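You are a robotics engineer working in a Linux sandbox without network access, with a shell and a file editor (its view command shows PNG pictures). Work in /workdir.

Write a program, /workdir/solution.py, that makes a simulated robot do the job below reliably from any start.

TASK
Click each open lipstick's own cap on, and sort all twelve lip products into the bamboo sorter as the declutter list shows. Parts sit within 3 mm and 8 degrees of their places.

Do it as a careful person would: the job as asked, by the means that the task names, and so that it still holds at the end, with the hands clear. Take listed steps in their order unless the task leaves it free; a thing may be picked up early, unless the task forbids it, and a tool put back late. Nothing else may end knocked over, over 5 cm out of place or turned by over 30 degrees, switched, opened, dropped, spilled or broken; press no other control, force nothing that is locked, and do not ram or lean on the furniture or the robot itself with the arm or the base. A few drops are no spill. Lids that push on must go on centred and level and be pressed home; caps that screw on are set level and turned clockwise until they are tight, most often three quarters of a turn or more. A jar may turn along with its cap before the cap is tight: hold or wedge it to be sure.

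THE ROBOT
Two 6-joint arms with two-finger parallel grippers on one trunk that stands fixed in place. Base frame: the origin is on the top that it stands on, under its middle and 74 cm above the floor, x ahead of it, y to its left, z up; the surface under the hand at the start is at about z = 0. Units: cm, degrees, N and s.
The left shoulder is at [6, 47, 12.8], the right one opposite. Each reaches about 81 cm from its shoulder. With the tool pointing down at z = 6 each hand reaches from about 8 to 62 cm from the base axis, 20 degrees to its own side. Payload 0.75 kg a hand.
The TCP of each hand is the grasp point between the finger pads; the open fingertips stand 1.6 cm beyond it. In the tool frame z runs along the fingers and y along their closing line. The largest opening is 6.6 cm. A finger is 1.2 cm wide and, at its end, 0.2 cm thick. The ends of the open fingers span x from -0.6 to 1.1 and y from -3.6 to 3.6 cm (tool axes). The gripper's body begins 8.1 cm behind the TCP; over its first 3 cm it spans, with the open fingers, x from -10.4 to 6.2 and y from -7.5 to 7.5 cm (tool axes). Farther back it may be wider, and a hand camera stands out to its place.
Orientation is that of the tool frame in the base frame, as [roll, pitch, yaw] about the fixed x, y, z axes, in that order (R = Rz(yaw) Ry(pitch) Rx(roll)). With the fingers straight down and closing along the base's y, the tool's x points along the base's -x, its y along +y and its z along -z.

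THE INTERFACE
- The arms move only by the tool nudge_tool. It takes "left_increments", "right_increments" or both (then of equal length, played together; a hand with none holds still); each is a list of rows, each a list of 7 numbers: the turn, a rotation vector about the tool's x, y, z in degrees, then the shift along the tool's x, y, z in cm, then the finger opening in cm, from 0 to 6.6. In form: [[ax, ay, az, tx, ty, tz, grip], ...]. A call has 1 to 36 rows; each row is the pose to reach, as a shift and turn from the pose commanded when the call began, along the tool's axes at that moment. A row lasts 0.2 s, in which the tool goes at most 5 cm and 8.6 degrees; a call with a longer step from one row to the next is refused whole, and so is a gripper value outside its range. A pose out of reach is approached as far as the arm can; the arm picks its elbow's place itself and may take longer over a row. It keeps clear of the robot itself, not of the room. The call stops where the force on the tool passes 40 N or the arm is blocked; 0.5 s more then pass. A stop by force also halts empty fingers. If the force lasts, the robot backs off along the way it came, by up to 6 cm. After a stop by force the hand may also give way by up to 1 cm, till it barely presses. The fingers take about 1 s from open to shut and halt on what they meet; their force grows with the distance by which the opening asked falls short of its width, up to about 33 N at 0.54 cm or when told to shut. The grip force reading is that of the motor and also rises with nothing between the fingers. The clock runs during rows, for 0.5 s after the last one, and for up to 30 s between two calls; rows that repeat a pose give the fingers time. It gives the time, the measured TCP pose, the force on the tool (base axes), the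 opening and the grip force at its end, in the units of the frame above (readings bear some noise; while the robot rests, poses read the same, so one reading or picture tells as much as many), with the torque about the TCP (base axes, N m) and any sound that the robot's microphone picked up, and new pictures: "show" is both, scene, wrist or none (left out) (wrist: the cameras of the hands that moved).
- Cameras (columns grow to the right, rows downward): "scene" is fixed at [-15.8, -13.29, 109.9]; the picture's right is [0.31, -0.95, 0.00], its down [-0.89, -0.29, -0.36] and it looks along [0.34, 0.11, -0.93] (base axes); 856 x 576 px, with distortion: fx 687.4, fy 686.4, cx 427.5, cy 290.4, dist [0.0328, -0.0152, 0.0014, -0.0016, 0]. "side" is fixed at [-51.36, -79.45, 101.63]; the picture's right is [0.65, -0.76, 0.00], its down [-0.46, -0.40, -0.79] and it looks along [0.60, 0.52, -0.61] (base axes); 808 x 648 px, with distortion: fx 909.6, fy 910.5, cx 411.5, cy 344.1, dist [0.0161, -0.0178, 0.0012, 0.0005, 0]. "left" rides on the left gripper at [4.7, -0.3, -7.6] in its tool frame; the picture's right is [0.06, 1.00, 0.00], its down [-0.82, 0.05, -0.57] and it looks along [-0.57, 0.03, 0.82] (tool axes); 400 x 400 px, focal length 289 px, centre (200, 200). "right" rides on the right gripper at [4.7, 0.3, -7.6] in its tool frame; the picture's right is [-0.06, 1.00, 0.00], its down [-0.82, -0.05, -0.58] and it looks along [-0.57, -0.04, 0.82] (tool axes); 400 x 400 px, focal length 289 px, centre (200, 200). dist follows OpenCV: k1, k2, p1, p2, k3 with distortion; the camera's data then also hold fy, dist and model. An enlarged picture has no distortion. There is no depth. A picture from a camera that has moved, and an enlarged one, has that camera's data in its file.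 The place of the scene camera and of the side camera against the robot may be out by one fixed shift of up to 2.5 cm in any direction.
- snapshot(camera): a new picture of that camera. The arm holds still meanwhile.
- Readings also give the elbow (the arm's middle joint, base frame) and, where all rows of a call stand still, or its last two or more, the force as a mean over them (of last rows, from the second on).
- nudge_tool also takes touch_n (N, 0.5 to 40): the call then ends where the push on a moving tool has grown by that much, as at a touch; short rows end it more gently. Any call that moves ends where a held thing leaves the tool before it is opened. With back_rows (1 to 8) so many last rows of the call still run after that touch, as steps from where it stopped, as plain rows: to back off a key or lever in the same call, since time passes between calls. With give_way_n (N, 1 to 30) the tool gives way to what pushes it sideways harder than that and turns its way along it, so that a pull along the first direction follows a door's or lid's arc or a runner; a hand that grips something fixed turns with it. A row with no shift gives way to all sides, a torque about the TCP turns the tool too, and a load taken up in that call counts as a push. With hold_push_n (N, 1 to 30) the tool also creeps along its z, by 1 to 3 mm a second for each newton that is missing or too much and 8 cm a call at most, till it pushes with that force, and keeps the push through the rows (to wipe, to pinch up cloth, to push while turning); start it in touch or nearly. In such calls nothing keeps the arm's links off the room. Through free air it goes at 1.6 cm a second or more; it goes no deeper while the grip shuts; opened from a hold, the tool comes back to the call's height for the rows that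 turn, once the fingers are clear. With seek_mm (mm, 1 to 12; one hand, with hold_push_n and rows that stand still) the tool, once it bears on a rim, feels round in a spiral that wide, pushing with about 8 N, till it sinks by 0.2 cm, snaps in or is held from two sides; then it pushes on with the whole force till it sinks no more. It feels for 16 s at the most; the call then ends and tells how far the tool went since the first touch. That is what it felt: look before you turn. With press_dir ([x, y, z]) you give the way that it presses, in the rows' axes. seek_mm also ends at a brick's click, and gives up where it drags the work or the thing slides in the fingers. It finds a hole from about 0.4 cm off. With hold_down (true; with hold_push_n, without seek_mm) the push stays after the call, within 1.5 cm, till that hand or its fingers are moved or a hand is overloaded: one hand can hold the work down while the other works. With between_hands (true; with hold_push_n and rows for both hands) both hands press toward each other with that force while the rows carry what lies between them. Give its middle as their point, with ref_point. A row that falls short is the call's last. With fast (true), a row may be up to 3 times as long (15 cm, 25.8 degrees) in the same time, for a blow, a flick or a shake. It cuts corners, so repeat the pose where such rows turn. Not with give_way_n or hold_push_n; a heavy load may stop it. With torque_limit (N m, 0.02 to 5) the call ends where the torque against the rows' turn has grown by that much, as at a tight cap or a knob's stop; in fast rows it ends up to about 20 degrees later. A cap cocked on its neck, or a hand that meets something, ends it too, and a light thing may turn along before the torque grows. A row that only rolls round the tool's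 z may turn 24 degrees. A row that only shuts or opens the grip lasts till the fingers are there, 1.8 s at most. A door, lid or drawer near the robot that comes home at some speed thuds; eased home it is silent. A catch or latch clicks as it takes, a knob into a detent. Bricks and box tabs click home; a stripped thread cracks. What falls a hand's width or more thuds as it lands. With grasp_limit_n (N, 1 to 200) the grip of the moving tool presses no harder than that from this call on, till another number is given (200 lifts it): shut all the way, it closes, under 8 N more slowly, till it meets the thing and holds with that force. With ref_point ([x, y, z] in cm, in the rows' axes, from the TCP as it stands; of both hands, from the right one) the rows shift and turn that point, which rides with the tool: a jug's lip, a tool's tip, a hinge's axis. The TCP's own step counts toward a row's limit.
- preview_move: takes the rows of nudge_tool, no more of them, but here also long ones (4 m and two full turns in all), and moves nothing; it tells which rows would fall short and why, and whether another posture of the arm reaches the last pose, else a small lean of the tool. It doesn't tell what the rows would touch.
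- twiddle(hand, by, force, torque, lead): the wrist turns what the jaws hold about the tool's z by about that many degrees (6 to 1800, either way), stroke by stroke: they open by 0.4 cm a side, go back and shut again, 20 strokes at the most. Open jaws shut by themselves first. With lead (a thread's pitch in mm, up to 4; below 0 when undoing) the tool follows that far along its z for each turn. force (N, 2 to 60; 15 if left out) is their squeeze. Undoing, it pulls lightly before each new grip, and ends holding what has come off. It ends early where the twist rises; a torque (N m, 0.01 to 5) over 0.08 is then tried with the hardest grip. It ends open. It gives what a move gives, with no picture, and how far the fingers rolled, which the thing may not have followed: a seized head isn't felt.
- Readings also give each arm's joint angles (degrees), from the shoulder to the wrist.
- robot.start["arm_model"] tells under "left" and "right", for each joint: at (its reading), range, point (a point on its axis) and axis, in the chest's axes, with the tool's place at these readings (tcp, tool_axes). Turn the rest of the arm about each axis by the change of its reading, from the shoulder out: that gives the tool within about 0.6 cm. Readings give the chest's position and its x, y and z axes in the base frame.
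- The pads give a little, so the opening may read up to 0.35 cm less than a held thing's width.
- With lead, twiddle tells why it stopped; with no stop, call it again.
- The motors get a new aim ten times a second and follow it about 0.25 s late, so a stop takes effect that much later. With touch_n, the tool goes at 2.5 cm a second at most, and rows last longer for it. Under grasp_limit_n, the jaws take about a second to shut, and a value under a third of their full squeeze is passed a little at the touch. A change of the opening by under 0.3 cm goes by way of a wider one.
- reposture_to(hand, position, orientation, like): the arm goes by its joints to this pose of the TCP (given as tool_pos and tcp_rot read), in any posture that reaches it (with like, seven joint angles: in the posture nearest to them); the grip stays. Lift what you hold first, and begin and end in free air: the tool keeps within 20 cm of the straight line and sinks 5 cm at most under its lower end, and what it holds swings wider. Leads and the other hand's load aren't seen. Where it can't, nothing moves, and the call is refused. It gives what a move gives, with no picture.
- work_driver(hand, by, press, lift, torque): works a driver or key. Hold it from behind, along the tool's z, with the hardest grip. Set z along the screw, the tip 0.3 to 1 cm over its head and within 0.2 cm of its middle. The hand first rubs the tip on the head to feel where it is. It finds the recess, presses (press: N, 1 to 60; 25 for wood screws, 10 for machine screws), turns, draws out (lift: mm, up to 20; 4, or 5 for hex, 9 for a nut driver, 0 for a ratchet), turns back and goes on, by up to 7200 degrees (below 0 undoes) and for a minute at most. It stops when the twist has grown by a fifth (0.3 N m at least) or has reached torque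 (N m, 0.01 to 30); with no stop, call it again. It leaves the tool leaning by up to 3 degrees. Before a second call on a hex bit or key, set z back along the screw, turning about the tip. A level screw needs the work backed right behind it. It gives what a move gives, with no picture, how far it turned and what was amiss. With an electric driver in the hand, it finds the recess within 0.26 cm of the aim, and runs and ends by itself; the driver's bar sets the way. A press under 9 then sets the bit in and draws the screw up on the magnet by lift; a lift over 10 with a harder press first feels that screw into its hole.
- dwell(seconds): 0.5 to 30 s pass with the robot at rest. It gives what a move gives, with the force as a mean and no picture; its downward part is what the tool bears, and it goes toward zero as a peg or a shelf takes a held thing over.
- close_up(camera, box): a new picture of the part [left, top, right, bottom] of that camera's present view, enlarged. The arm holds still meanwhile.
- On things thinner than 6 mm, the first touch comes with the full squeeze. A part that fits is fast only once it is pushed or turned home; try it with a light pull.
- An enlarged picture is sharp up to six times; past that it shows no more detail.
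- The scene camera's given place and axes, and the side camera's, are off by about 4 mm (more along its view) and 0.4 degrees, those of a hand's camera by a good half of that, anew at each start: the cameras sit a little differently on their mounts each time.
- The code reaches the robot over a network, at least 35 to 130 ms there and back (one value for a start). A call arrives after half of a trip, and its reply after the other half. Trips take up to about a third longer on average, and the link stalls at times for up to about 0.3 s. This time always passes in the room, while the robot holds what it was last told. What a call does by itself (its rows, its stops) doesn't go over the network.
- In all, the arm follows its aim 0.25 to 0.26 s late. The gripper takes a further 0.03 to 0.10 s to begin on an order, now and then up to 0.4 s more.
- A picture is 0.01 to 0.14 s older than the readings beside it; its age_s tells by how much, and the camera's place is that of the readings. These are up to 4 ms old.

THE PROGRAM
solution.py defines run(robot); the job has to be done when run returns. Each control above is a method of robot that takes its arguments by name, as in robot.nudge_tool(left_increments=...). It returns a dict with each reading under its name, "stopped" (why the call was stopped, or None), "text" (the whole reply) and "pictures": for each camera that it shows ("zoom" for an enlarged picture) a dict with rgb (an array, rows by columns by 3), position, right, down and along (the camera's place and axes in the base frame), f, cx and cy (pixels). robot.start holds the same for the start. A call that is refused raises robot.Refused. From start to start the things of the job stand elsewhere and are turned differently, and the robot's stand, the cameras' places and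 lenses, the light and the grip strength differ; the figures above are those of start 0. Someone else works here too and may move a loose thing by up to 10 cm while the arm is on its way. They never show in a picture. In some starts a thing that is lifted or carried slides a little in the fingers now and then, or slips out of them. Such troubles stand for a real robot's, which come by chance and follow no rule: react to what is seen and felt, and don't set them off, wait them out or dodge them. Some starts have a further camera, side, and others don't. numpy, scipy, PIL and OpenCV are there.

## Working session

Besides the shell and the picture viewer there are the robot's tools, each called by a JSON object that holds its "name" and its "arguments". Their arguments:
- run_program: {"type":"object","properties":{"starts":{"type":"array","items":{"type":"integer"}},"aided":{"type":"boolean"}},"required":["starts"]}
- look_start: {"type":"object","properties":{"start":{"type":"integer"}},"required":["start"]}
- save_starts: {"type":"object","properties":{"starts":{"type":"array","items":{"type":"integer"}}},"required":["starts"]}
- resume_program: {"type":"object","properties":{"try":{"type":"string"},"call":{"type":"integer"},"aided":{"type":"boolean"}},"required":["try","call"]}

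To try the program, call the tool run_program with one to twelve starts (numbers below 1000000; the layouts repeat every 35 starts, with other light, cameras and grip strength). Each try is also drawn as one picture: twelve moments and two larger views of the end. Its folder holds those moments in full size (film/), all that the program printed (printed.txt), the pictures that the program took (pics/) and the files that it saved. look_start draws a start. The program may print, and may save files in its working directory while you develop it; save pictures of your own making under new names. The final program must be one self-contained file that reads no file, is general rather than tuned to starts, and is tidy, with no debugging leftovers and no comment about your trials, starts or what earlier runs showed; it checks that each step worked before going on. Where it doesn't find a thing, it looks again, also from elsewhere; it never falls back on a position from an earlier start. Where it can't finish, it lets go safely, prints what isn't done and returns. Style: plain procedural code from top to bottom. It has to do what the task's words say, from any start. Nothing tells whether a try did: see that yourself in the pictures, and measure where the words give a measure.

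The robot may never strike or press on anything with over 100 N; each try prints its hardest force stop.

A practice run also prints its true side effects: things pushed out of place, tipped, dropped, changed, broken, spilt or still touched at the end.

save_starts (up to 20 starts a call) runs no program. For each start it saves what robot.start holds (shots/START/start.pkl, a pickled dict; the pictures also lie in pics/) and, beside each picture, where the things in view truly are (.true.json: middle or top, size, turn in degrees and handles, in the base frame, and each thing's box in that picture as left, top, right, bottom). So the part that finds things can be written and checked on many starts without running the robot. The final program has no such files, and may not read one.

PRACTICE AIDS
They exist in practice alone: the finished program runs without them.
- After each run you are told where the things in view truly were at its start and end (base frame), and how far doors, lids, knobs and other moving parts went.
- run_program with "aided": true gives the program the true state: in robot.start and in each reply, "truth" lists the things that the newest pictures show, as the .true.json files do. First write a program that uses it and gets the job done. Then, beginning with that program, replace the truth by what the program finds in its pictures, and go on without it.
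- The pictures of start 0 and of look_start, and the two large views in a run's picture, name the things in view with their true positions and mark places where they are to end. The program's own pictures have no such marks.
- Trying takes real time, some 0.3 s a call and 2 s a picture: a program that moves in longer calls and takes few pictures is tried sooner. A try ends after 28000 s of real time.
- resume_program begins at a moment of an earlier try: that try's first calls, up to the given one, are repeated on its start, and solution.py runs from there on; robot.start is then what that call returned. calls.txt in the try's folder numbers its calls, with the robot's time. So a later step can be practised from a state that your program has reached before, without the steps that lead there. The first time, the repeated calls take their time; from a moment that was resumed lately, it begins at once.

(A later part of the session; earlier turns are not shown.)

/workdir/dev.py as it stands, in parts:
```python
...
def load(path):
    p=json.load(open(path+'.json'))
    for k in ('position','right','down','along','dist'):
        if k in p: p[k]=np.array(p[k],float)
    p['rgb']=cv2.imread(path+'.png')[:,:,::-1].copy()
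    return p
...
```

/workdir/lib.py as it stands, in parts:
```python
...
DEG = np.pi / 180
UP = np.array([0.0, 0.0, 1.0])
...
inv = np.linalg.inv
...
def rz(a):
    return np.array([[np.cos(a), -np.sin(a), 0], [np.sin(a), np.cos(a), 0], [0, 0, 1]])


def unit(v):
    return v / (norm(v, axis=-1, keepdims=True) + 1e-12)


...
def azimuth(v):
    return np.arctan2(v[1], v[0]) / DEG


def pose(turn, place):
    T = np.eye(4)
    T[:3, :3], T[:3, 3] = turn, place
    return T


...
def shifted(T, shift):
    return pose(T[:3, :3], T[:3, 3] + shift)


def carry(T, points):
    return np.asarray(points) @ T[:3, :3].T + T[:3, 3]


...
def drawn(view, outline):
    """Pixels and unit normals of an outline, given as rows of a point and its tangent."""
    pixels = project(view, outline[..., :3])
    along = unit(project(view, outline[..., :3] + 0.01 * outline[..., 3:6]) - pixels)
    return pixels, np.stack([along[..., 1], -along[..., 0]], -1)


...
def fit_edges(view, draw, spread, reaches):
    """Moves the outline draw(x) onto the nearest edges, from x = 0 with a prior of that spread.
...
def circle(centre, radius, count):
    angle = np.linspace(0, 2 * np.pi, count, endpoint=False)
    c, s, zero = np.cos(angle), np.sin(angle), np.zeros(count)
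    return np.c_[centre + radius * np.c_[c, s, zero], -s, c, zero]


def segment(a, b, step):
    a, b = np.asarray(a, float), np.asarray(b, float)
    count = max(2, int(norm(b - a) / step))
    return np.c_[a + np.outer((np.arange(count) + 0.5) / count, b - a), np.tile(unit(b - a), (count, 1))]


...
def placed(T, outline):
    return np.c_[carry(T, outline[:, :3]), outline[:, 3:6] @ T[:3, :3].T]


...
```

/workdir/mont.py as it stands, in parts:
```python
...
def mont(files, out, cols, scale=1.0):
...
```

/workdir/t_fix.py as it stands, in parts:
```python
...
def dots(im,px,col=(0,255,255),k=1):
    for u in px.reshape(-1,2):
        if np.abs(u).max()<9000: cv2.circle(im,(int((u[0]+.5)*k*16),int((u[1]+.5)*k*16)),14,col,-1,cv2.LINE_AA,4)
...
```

```bash
cd /workdir && cat exp.py t_fix.py dev.py mont.py build.sh solution.py; ls src runs runs/008_start0 v | head -150
```

```text
from lib import *
import pickle, time
np.set_printoptions(linewidth=200,suppress=True,precision=2)
LOG=open('log.txt','w')
def log(*a): print(*a,file=LOG,flush=True)
def begin(robot):
    W.update(robot=robot,read={},width={},opening=dict.fromkeys(SIDES,OPEN),calibration={s:np.zeros(18) for s in SIDES},sightings=[],things={},table_shift=np.zeros(3))
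    remember(robot.start);P=robot.start['pictures']
    W['aim']=dict(W['read'])
    W['mount']={s:inv(W['read'][s])@given_pose(P[s]) for s in SIDES}
    W['lens']={s:{'f':P[s]['f'],'centre':np.array([P[s]['cx'],P[s]['cy']])} for s in SIDES}
    W['room_pose']={c:given_pose(P[c]) for c in ('scene','side') if c in P}
def polar(side,az,r,z,head=0,tilt=0): return tool_pose(SHOULDER[side]*[1,1,0]+[r*np.cos(az*DEG),r*np.sin(az*DEG),z],az+head,tilt)
def setup(robot):
    begin(robot)
    for s in SIDES: anchor(s)
    swing('right',polar('right',-15,30,24));swing('left',polar('left',0,24,24))
    v=room_view('scene')
    W['sorter']=search_fixture(v,'sorter')[0]
    W['room_pose']['scene'],W['sorter'],W['table_spread']=place_room_camera(v,W['sorter']);v['pose']=W['room_pose']['scene']
    for n in ('rack','tray','list'): W[n]=search_fixture(v,n)[0]
    z=room_view('scene',[[x,y,h] for x in (-4,66) for y in (-60,60) for h in (0,7)],16);keep(z,'mosaic')
    log(W['sorter'][:2,3],W['table_spread'],W['rack'][:2,3],z['rgb'].shape)
    z['pose'],W['sorter'],W['table_spread']=place_room_camera(z,W['sorter']);W['room_pose']['scene']=z['pose']
    for n in ('rack','tray','list'): W[n]=fit_fixture(z,n,W[n],6)[0]
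    log(W['sorter'][:2,3],W['table_spread'],W['rack'][:2,3]);keep(z,'mosaic')
    for side,sg in (('left',1),('right',-1)):
        for k,(u,vv,zz,h,t) in enumerate([(-1,14,17,-80,5),(-5,11,14,-35,0),(3,10,14,-125,-5),(-1,17,12,-85,25),(-8,13,20,-10,0),(-2,6,14,-75,15)]):
            T=tool_pose(carry(W['sorter'],[u,sg*vv,zz]),sg*h,t)
            swing(side,T);t0=time.time();vw=hand_view(side);ok=sight_fixture(vw,'sorter',11 if k==0 else 4)
            log(side,ok,untwist(inv(T)@tool(side)),W['calibration'][side][:6],W['sorter'][:2,3],f'{time.time()-t0:.1f}')
        if side=='left':
            for h,d in ((10,(-4,0)),(-70,(-1,4))):
                swing(side,tool_pose(W['rack'][:3,3]+[*d,17],h,0));ok=sight_fixture(hand_view(side),'rack',4)
                log(side,ok,W['calibration'][side][:6],W['sorter'][:2,3],W['rack'][:2,3])
        swing(side,polar(side,0,26,22))
    log(W['calibration'])
    pickle.dump({k:v for k,v in W.items() if k!='robot'},open('W.pkl','wb'))
def keep(v,name): pickle.dump({k:x for k,x in v.items() if k not in('log','gradients')},open(name+'.pkl','wb'))

def box(c,h): return np.array([[c[0]+a*h[0],c[1]+b*h[1],c[2]+d*h[2]] for a in(-1,1) for b in(-1,1) for d in(-1,1)])
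def resume(robot,path):
    W.update(pickle.load(open('/workdir/runs/'+path,'rb')));W['robot']=robot;remember(robot.start)
def truth(r,name):
    return next((t for t in r['truth'] if t['name']==name),None)
from lib import *
import lib, pickle, sys, time
from mont import mont
def start_view(s,cam='scene'):
    p=pickle.load(open(f'shots/{s}/start.pkl','rb'))['pictures'][cam]
    K=np.array([[p['f'],0,p['cx']-.5],[0,p['fy'],p['cy']-.5],[0,0,1]]);K2=K.copy();K2[1,1]=p['f']
    rgb=cv2.undistort(p['rgb'],K,np.array(p['dist'],float),None,K2)
    return make_view(rgb,given_pose(p),p['f'],p['cx'],p['cy'])
def dots(im,px,col=(0,255,255),k=1):
    for u in px.reshape(-1,2):
        if np.abs(u).max()<9000: cv2.circle(im,(int((u[0]+.5)*k*16),int((u[1]+.5)*k*16)),14,col,-1,cv2.LINE_AA,4)
if __name__=='__main__':
  ims=[]
  for s in map(int,sys.argv[1:]):
    v=start_view(s);t=time.time();im=v['rgb'].copy();out=f'{s}: '
    for n in FIXTURES:
        T,sh=search_fixture(v,n)
        if n=='sorter':
            C,sh,cnt,H=fit_camera(v,placed(T,sorter_outline(.5)),[.3,.3,.3,3,3,3],4);out+=f'dz {C[2,3]-v["pose"][2,3]:.1f} ';v['pose']=C
        out+=f'{n} {T[0,3]:.1f} {T[1,3]:.1f} {azimuth(T[:,0]):.0f} [{sh:.2f}] '
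        dots(im,project(v,placed(T,FIXTURES[n][0](1.))[:,:3]))
    print(out,f'{time.time()-t:.0f}s',flush=True);ims.append(im[:,:,::-1])
  mont(ims[:4],'v/a.png',2)
import json, cv2, numpy as np, pickle
def load(path):
    p=json.load(open(path+'.json'))
    for k in ('position','right','down','along','dist'):
        if k in p: p[k]=np.array(p[k],float)
    p['rgb']=cv2.imread(path+'.png')[:,:,::-1].copy()
    return p
def save(path,rgb): cv2.imwrite(path,np.ascontiguousarray(rgb[:,:,::-1]) if rgb.ndim==3 else rgb)
def proj(p,X):
    d=np.asarray(X,float)-p['position']
    z=d@p['along']; x=d@p['right']/z; y=d@p['down']/z
    if 'dist' in p:
        k1,k2,p1,p2,k3=p['dist']; r=x*x+y*y; s=1+k1*r+k2*r*r
        x,y=x*s+2*p1*x*y+p2*(r+2*x*x), y*s+p1*(r+2*y*y)+2*p2*x*y
    return np.stack([p['f']*x+p['cx'],p.get('fy',p['f'])*y+p['cy']],-1)
def ray(p,uv):
    d=p['along']+p['right']*(uv[0]-p['cx'])/p['f']+p['down']*(uv[1]-p['cy'])/p['f']
    return d/np.linalg.norm(d)
def tri(ps,uvs):
    A=np.zeros((3,3));b=np.zeros(3)
    for p,uv in zip(ps,uvs):
        d=ray(p,uv);M=np.eye(3)-np.outer(d,d);A+=M;b+=M@p['position']
    return np.linalg.solve(A,b)
def ortho(p,x0,x1,y0,y1,z,s):
    xs=np.arange(x1,x0,-1/s); ys=np.arange(y1,y0,-1/s)
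    X=np.stack(np.broadcast_arrays(xs[:,None],ys[None,:],z),-1)
    uv=proj(p,X).astype(np.float32)
    return cv2.remap(p['rgb'],uv[...,0],uv[...,1],cv2.INTER_CUBIC)
def ray(p,uv):
    x=(uv[0]-p['cx'])/p['f'];y=(uv[1]-p['cy'])/p.get('fy',p['f'])
    if 'dist' in p:
        x,y=cv2.undistortPoints(np.array([[[x,y]]],float),np.eye(3),np.array(p['dist'],float))[0,0]
    d=p['along']+p['right']*x+p['down']*y
    return d/np.linalg.norm(d)
def onz(p,uv,z): d=ray(p,uv); return p['position']+d*(z-p['position'][2])/d[2]
import sys, cv2, numpy as np
def mont(files, out, cols, scale=1.0):
    ims=[cv2.imread(f) if isinstance(f,str) else f for f in files]
    ims=[cv2.resize(i,None,fx=scale,fy=scale,interpolation=cv2.INTER_AREA if scale<1 else cv2.INTER_CUBIC) for i in ims]
    h=max(i.shape[0] for i in ims); w=max(i.shape[1] for i in ims)
    rows=(len(ims)+cols-1)//cols
    M=np.zeros((rows*h,cols*w,3),np.uint8)
    for k,i in enumerate(ims):
        M[(k//cols)*h:(k//cols)*h+i.shape[0],(k%cols)*w:(k%cols)*w+i.shape[1]]=i
    cv2.imwrite(out,M)
if __name__=='__main__':
    mont(sys.argv[4:],sys.argv[1],int(sys.argv[2]),float(sys.argv[3]))
#!/bin/bash
cd /workdir; cat src/[0-9]*.py > lib.py
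import sys; sys.path.insert(0,'/workdir')
from exp import *
def run(robot):
    setup(robot)
    def look(side,name,c,h,head,tilt,back,up):
        T=tool_pose(np.array(c)-back*rz(head*DEG)[:,0]+up*UP,head,tilt)
        H=T.copy();H[2,3]=18
        swing(side,H,T);v=hand_view(side,box(c,h));keep(v,name);swing(side,H)
    look('left','slim',[35.6,28.4,5.5],[.7,.7,4],-10,0,0,7.5)
    look('left','slim2',[30.4,33,5.5],[.7,.7,4],-30,35,6,5)
    look('left','wide',[17.7,10.8,3.4],[1,1,3.6],-90,0,0,7)
    look('left','wide2',[17.7,10.8,3.4],[1,1,3.6],-100,35,4,5)
    look('left','cap',[20.9,25.2,2.1],[1,1,2.3],-40,0,0,6)
    look('left','cap2',[14.8,19.7,1.9],[1,1,2.3],-90,30,3,6)
    look('left','holes',[35,14,3],[1.5,3,0],-50,0,0,5)
    swing('left',polar('left',0,26,22))
    look('right','pot',[18.4,-27.7,1.2],[2,2,1.2],60,0,0,5)
    look('right','pot2',[18.4,-27.7,1.2],[2,2,1.2],60,35,4,5)
    look('right','gloss',[16.5,-18.1,.9],[2.5,4.6,1],70,0,0,5)
    look('right','gloss2',[32.2,-28.2,1.3],[4,3,1],58,30,3,6)
    look('right','slot',[27,-14.6,3],[4,5,0],90,0,0,5)
    look('right','front',[21,-15,1.5],[1,4,2],15,35,5,6)
    swing('right',tool_pose([25,-22,14],90,0));swing('left',tool_pose([25,5,18],-90,50))
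    keep(hand_view('left'),'g1')
    swing('right',tool_pose([25,-22,14],0,0));set_opening('right',2.0);keep(hand_view('left'),'g2');keep(hand_view('right'),'f2')
runs:
003_start0
004_start0
004_start2
004_start9
005_start2
006_start2
007_start0
008_start0

runs/008_start0:
W.pkl
calls.txt
cap.pkl
cap2.pkl
f2.pkl
film
film.png
front.pkl
g1.pkl
g2.pkl
gloss.pkl
gloss2.pkl
holes.pkl
log.txt
mosaic.pkl
pics
pot.pkl
pot2.pkl
printed.txt
slim.pkl
slim2.pkl
slot.pkl
solution.py
wide.pkl
wide2.pkl

src:
10_geometry.py
20_motion.py
30_vision.py
40_fixtures.py
50_calibration.py

v:
a.png
b.png
c.png
o1.txt
```

```bash
cd /workdir && cat > v1.py <<'E'
import pickle,cv2,numpy as np
from mont import mont
n='slim slim2 wide wide2 cap cap2 holes pot pot2 gloss gloss2 slot front g1 g2 f2'.split()
ims=[]
for k in n:
    v=pickle.load(open(f'runs/008_start0/{k}.pkl','rb'));im=v['rgb'][:,:,::-1].copy();cv2.putText(im,k,(5,20),0,.7,(0,0,255),2);ims.append(im)
mont(ims,'v/a.png',4,1)
v=pickle.load(open(f'runs/008_start0/mosaic.pkl','rb'));cv2.imwrite('v/b.png',v['rgb'][:,:,::-1]);print(v['rgb'].shape)
E
python3 v1.py; cat runs/008_start0/log.txt; python3 -c "
import pickle
a=pickle.load(open('allt.pkl','rb'));
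for t in a[0]: print(t)"
```

```text
(1556, 2237, 3)
[29.31 -1.88] [0.06 0.07 0.1 ] [30.42 30.67] (1556, 2237, 3)
[29.33 -1.81] [0.05 0.05 0.06] [30.44 30.75]
left True [-0.02  1.86  0.28  0.34 -0.16  0.67] [-0.43  0.29  0.12  1.07  0.5  -0.43] [29.33 -1.8 ] 2.6
left True [-0.21  1.03 -0.05  0.19  0.46  0.41] [0.28 0.21 0.29 0.67 0.8  0.35] [29.33 -1.8 ] 1.5
left True [ 0.44  0.62  0.2   0.07 -0.28  0.2 ] [0.15 0.29 0.66 0.93 0.48 0.08] [29.33 -1.81] 2.5
left True [ 0.77  0.38 -0.44 -0.06 -0.13  0.15] [0.05 0.62 0.02 0.93 1.26 0.04] [29.32 -1.82] 2.7
left True [-0.79  0.34 -0.12  0.17  0.16  0.34] [ 0.03  0.69 -0.02  0.93  1.35  0.03] [29.32 -1.82] 2.8
left True [ 0.38  1.28 -0.02  0.39  0.01  0.52] [ 0.08  0.58 -0.37  0.87  1.41  0.09] [29.32 -1.81] 2.6
left True [ 0.06  0.49 -0.39  0.89  1.27  0.02] [29.28 -1.85] [30.37 30.7 ]
left True [-0.05  0.67 -0.5   0.87  1.21 -0.12] [29.25 -1.89] [30.32 30.66]
right True [-1.28 -0.01  1.41  0.53  0.36 -0.03] [-0.64 -0.58  0.29  1.19  0.53  0.43] [29.25 -1.88] 4.9
right True [-1.21  2.04  0.4   0.33 -0.26  0.01] [-2.02 -0.53 -0.19  3.39  1.87 -1.21] [29.25 -1.9 ] 5.0
right True [-0.31  0.43 -0.19 -0.    0.37  0.24] [-1.75 -1.    0.26  3.1   1.42 -0.8 ] [29.25 -1.87] 4.7
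right True [-0.47  0.41  0.48  0.24  0.23  0.31] [-1.61 -0.37  0.07  3.02  1.78 -0.69] [29.23 -1.86] 4.2
right True [ 0.57  0.45  0.08  0.07 -0.14  0.34] [-1.63 -0.28  0.1   2.99  1.84 -0.7 ] [29.23 -1.86] 3.8
right True [-0.29  0.44 -0.18  0.25  0.23  0.29] [-1.61 -0.37 -0.15  3.03  1.84 -0.68] [29.21 -1.86] 4.0
{'left': array([-0.08,  0.55, -0.43,  0.88,  1.19, -0.12, -0.  , -0.67,  0.46, -0.24,  0.13,  0.  ,  0.02,  0.1 ,  0.1 , -0.18,  0.1 ,  0.47]), 'right': array([-1.61, -0.37, -0.15,  3.03,  1.84, -0.68, -0.  , -0.56,  0.12, -0.05,  0.29,  0.  , -0.02,  0.08,  0.02,  0.03, -0.04, -0.09])}
slim wine lipstick
slim sand lipstick
slim tangerine lipstick
toffee lipstick
magenta lipstick
grape lipstick
lemon balm pot
blueberry balm pot
lime balm pot
square aqua gloss
square ruby gloss
square amber gloss
slim wine lipstick cap
slim sand lipstick cap
slim tangerine lipstick cap
toffee lipstick cap
```

View /workdir/v/a.png

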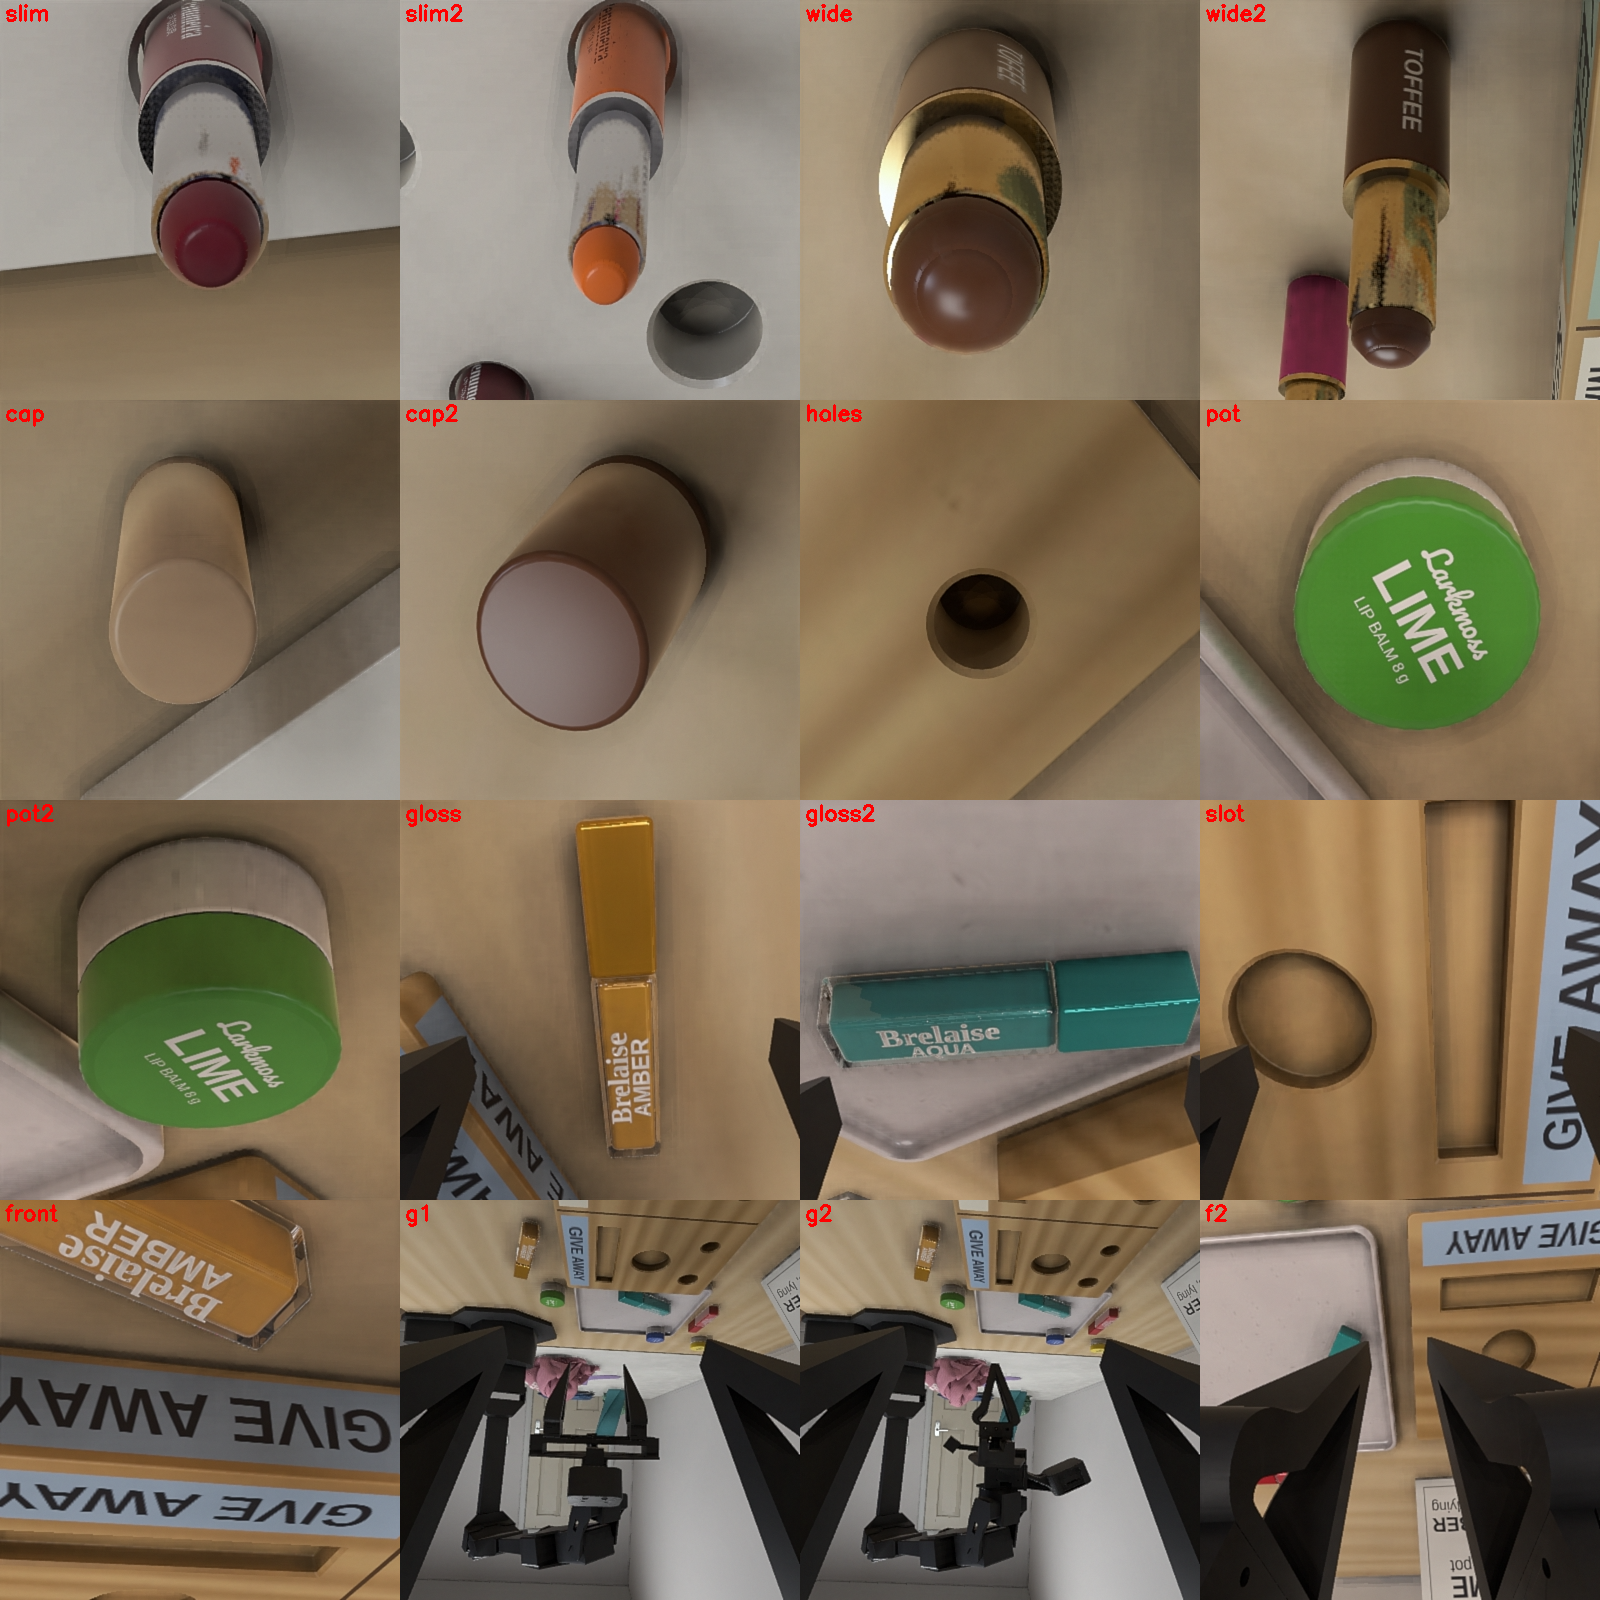

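View /workdir/v/b.png

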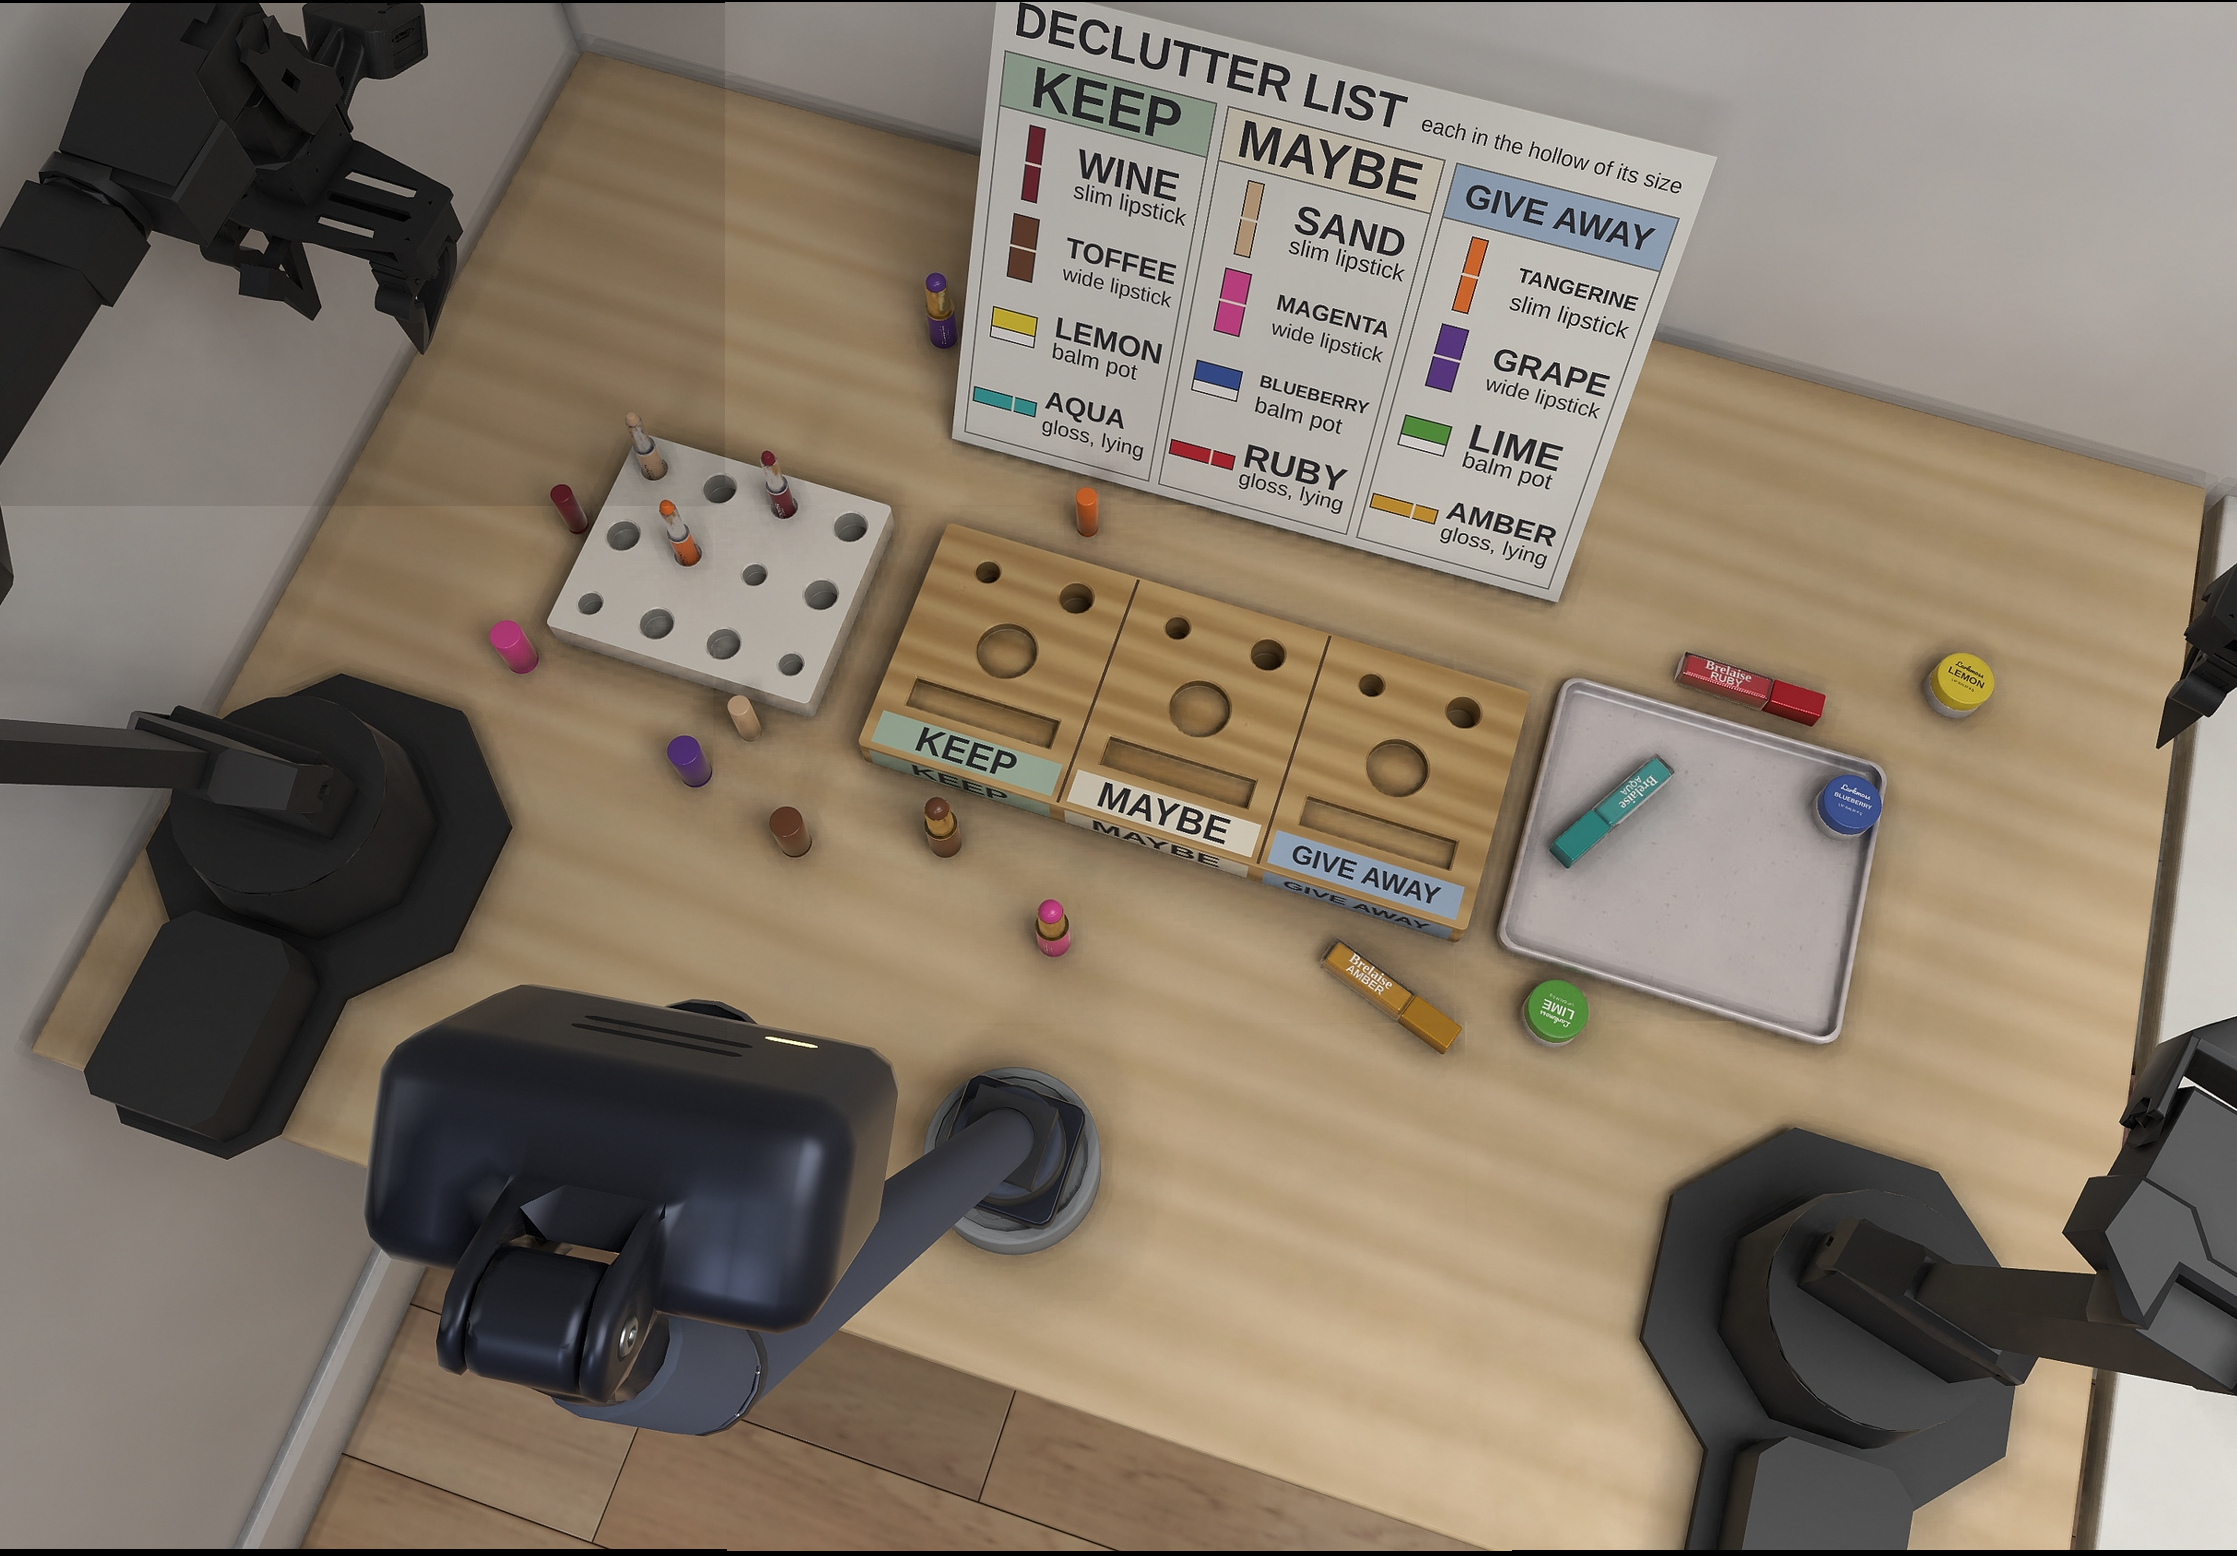

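```bash
cd /workdir && cat > src/45_shapes.py <<'E'


# ---------------------------------------------------------------------------
# The shapes of the things
# ---------------------------------------------------------------------------

# Round things, from the foot up: (height, radius, paint of the stretch above).
PROFILES = {
    'slim': [(0, 0.7, 'colour'), (3.9, 0.7, 'metal'), (4.1, 0.7, 'metal'), (4.1, 0.52, 'metal'),
             (7.2, 0.52, 'metal'), (7.2, 0.45, 'colour'), (8.3, 0.25, 'colour')],
    'wide': [(0, 1.0, 'colour'), (3.2, 1.0, 'metal'), (3.4, 1.0, 'metal'), (3.4, 0.78, 'metal'),
             (6.0, 0.78, 'metal'), (6.0, 0.7, 'colour'), (6.7, 0.45, 'colour')],
    'slim cap': [(0, 0.7, 'colour'), (4.2, 0.7, 'colour')],
    'wide cap': [(0, 1.0, 'colour'), (3.8, 1.0, 'colour')],
    'pot': [(0, 1.8, 'white'), (1.3, 1.8, 'colour'), (2.4, 1.8, 'colour')],
}


def radius_at(profile, z):
    return np.interp(z, [ring[0] for ring in profile], [ring[1] for ring in profile], left=0, right=0)


def unobstructed(profile, points, eye):
    """Which of the points are not hidden from the eye by the round body itself."""
    rays = points[:, None] + unit(eye - points)[:, None] * np.geomspace(0.08, 10, 30)[:, None]
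    return ~(np.hypot(rays[..., 0], rays[..., 1]) < radius_at(profile, rays[..., 2]) - 0.012).any(1)


def round_outline(profile, eye, step):
    """The rims and flanks of a round body that show from the eye, all in the body's frame."""
    parts = [circle([0, 0, z], r, int(6.3 * r / step) + 4) for z, r, _ in profile]
    for (z0, r0, _), (z1, r1, _) in zip(profile, profile[1:]):
        cosine = (r0 + (r1 - r0) / max(z1 - z0, 1e-6) * (eye[2] - z0)) / np.hypot(*eye[:2])
        if z1 - z0 > 0.3 and abs(cosine) < 0.98:
            for sign in (1, -1):
                out = rz(azimuth(eye) * DEG + sign * np.arccos(cosine))[:, 0]
                parts.append(segment(r0 * out + z0 * UP, r1 * out + z1 * UP, step))
    outline = np.vstack(parts)
    return outline[unobstructed(profile, outline[:, :3], eye)]
E
./build.sh; cat > m1.py <<'E'
from t_fix import *
np.set_printoptions(linewidth=200,suppress=True,precision=2)
A=pickle.load(open('allt.pkl','rb'))
def ld(k,run='008_start0'):
    v=pickle.load(open(f'runs/{run}/{k}.pkl','rb'));v['log']=np.log(v['rgb'].astype(np.float32)+6);return v
def show(v,px,k=2):
    im=cv2.resize(v['rgb'],None,fx=k,fy=k,interpolation=cv2.INTER_CUBIC);dots(im,px,(0,255,255),k);return im[:,:,::-1]
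if __name__=='__main__':
  for n,t in A[0].items(): print(n,t)
  ims=[]
  for k,shape,pos in [('slim','slim',[35.6,28.4,.7]),('slim2','slim',[30.4,33,.7]),('wide','wide',[17.7,10.8,0]),('wide2','wide',[17.7,10.8,0]),('cap','slim cap',[20.9,25.2,0]),('cap2','wide cap',[14.8,19.7,0]),('pot','pot',[18.4,-27.7,0]),('pot2','pot',[18.4,-27.7,0])]:
    v=ld(k);T=pose(np.eye(3),pos)
    for it in range(2):
        o=round_outline(PROFILES[shape],carry(inv(T),v['pose'][:3,3]),.12)
        x,sh,c,H=fit_edges(v,lambda x:drawn(v,placed(shifted(T,x),o)),[.3,.3,.3],[25,15,10,6,4] if it==0 else [6,4]);T=shifted(T,x)
    print(k,T[:3,3],sh,v['f']);ims.append(show(v,drawn(v,placed(T,o))[0]))
  mont(ims,'v/a.png',4,.6)
E
python3 m1.py
```

```text
slim wine lipstick {'name': 'slim wine lipstick', 'centre': [35.6, 28.4, 4.8], 'size': [1.4, 1.4, 8.3], 'yaw': -90.0, 'tilt': 0, 'foot_top_z': [0.7, 9.0], 'box': [59, 59, 90, 81]}
slim sand lipstick {'name': 'slim sand lipstick', 'centre': [35.6, 37.6, 4.8], 'size': [1.4, 1.4, 8.3], 'yaw': -90.0, 'tilt': 0, 'foot_top_z': [0.7, 9.0], 'box': [151, 64, 167, 87]}
slim tangerine lipstick {'name': 'slim tangerine lipstick', 'centre': [30.4, 33.0, 4.8], 'size': [1.4, 1.4, 8.3], 'yaw': -90.0, 'tilt': 0, 'foot_top_z': [0.7, 9.0], 'box': [99, 10, 125, 26]}
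toffee lipstick {'name': 'toffee lipstick', 'centre': [17.7, 10.8, 3.4], 'size': [2.0, 2.0, 6.8], 'yaw': 48.0, 'tilt': 0, 'foot_top_z': [0.0, 6.8]}
magenta lipstick {'name': 'magenta lipstick', 'centre': [13.7, 2.3, 3.4], 'size': [2.0, 2.0, 6.8], 'yaw': -98.0, 'tilt': 0, 'foot_top_z': [0.0, 6.8]}
grape lipstick {'name': 'grape lipstick', 'centre': [52.8, 23.8, 3.4], 'size': [2.0, 2.0, 6.8], 'yaw': -66.0, 'tilt': 0, 'foot_top_z': [0.0, 6.8]}
lemon balm pot {'name': 'lemon balm pot', 'centre': [47.5, -47.5, 1.2], 'size': [3.6, 3.6, 2.4], 'yaw': -102.0, 'tilt': 0, 'foot_top_z': [0.0, 2.4]}
blueberry balm pot {'name': 'blueberry balm pot', 'centre': [36.7, -41.9, 1.6], 'size': [3.6, 3.6, 2.4], 'yaw': -96.0, 'tilt': 0, 'foot_top_z': [0.4, 2.8]}
lime balm pot {'name': 'lime balm pot', 'centre': [18.4, -27.7, 1.2], 'size': [3.6, 3.6, 2.4], 'yaw': 84.0, 'tilt': 0, 'foot_top_z': [0.0, 2.4]}
square aqua gloss {'name': 'square aqua gloss', 'centre': [32.2, -28.2, 1.3], 'size': [9.2, 1.7, 1.7], 'yaw': 148.0, 'tilt': 0, 'foot_top_z': [0.4, 2.1]}
square ruby gloss {'name': 'square ruby gloss', 'centre': [43.3, -34.8, 0.9], 'size': [9.2, 1.7, 1.7], 'yaw': -92.0, 'tilt': 0, 'foot_top_z': [0.0, 1.7]}
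square amber gloss {'name': 'square amber gloss', 'centre': [16.5, -18.1, 0.9], 'size': [9.2, 1.7, 1.7], 'yaw': -110.0, 'tilt': 0, 'foot_top_z': [0.0, 1.7]}
slim wine lipstick cap {'name': 'slim wine lipstick cap', 'centre': [31.2, 41.8, 2.1], 'size': [1.4, 1.4, 4.2], 'yaw': -115.0, 'tilt': 0, 'foot_top_z': [0.0, 4.2], 'box': [192, 24, 205, 40]}
slim sand lipstick cap {'name': 'slim sand lipstick cap', 'centre': [20.9, 25.2, 2.1], 'size': [1.4, 1.4, 4.2], 'yaw': -24.0, 'tilt': 0, 'foot_top_z': [0.0, 4.2]}
slim tangerine lipstick cap {'name': 'slim tangerine lipstick cap', 'centre': [41.6, 9.5, 2.1], 'size': [1.4, 1.4, 4.2], 'yaw': -146.0, 'tilt': 0, 'foot_top_z': [0.0, 4.2]}
toffee lipstick cap {'name': 'toffee lipstick cap', 'centre': [14.8, 19.7, 1.9], 'size': [2.0, 2.0, 3.8], 'yaw': -140.0, 'tilt': 0, 'foot_top_z': [0.0, 3.8]}
slim [35.42 28.47  1.04] 0.7686567164179104 1392.2
slim2 [30.25 33.05  0.75] 0.7769516728624535 1167.2
wide [17.64 10.53 -0.59] 0.41590214067278286 1328.2
wide2 [17.42 10.6  -0.07] 0.8201438848920863 745.5
cap [20.68 25.11 -0.21] 0.9083969465648855 1269.8
cap2 [14.56 19.3  -0.89] 0.6666666666666666 1724.7
pot [ 18.13 -27.72  -0.41] 0.9220183486238532 837.3
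pot2 [ 18.17 -27.95   0.17] 0.3275862068965517 1004.8
```

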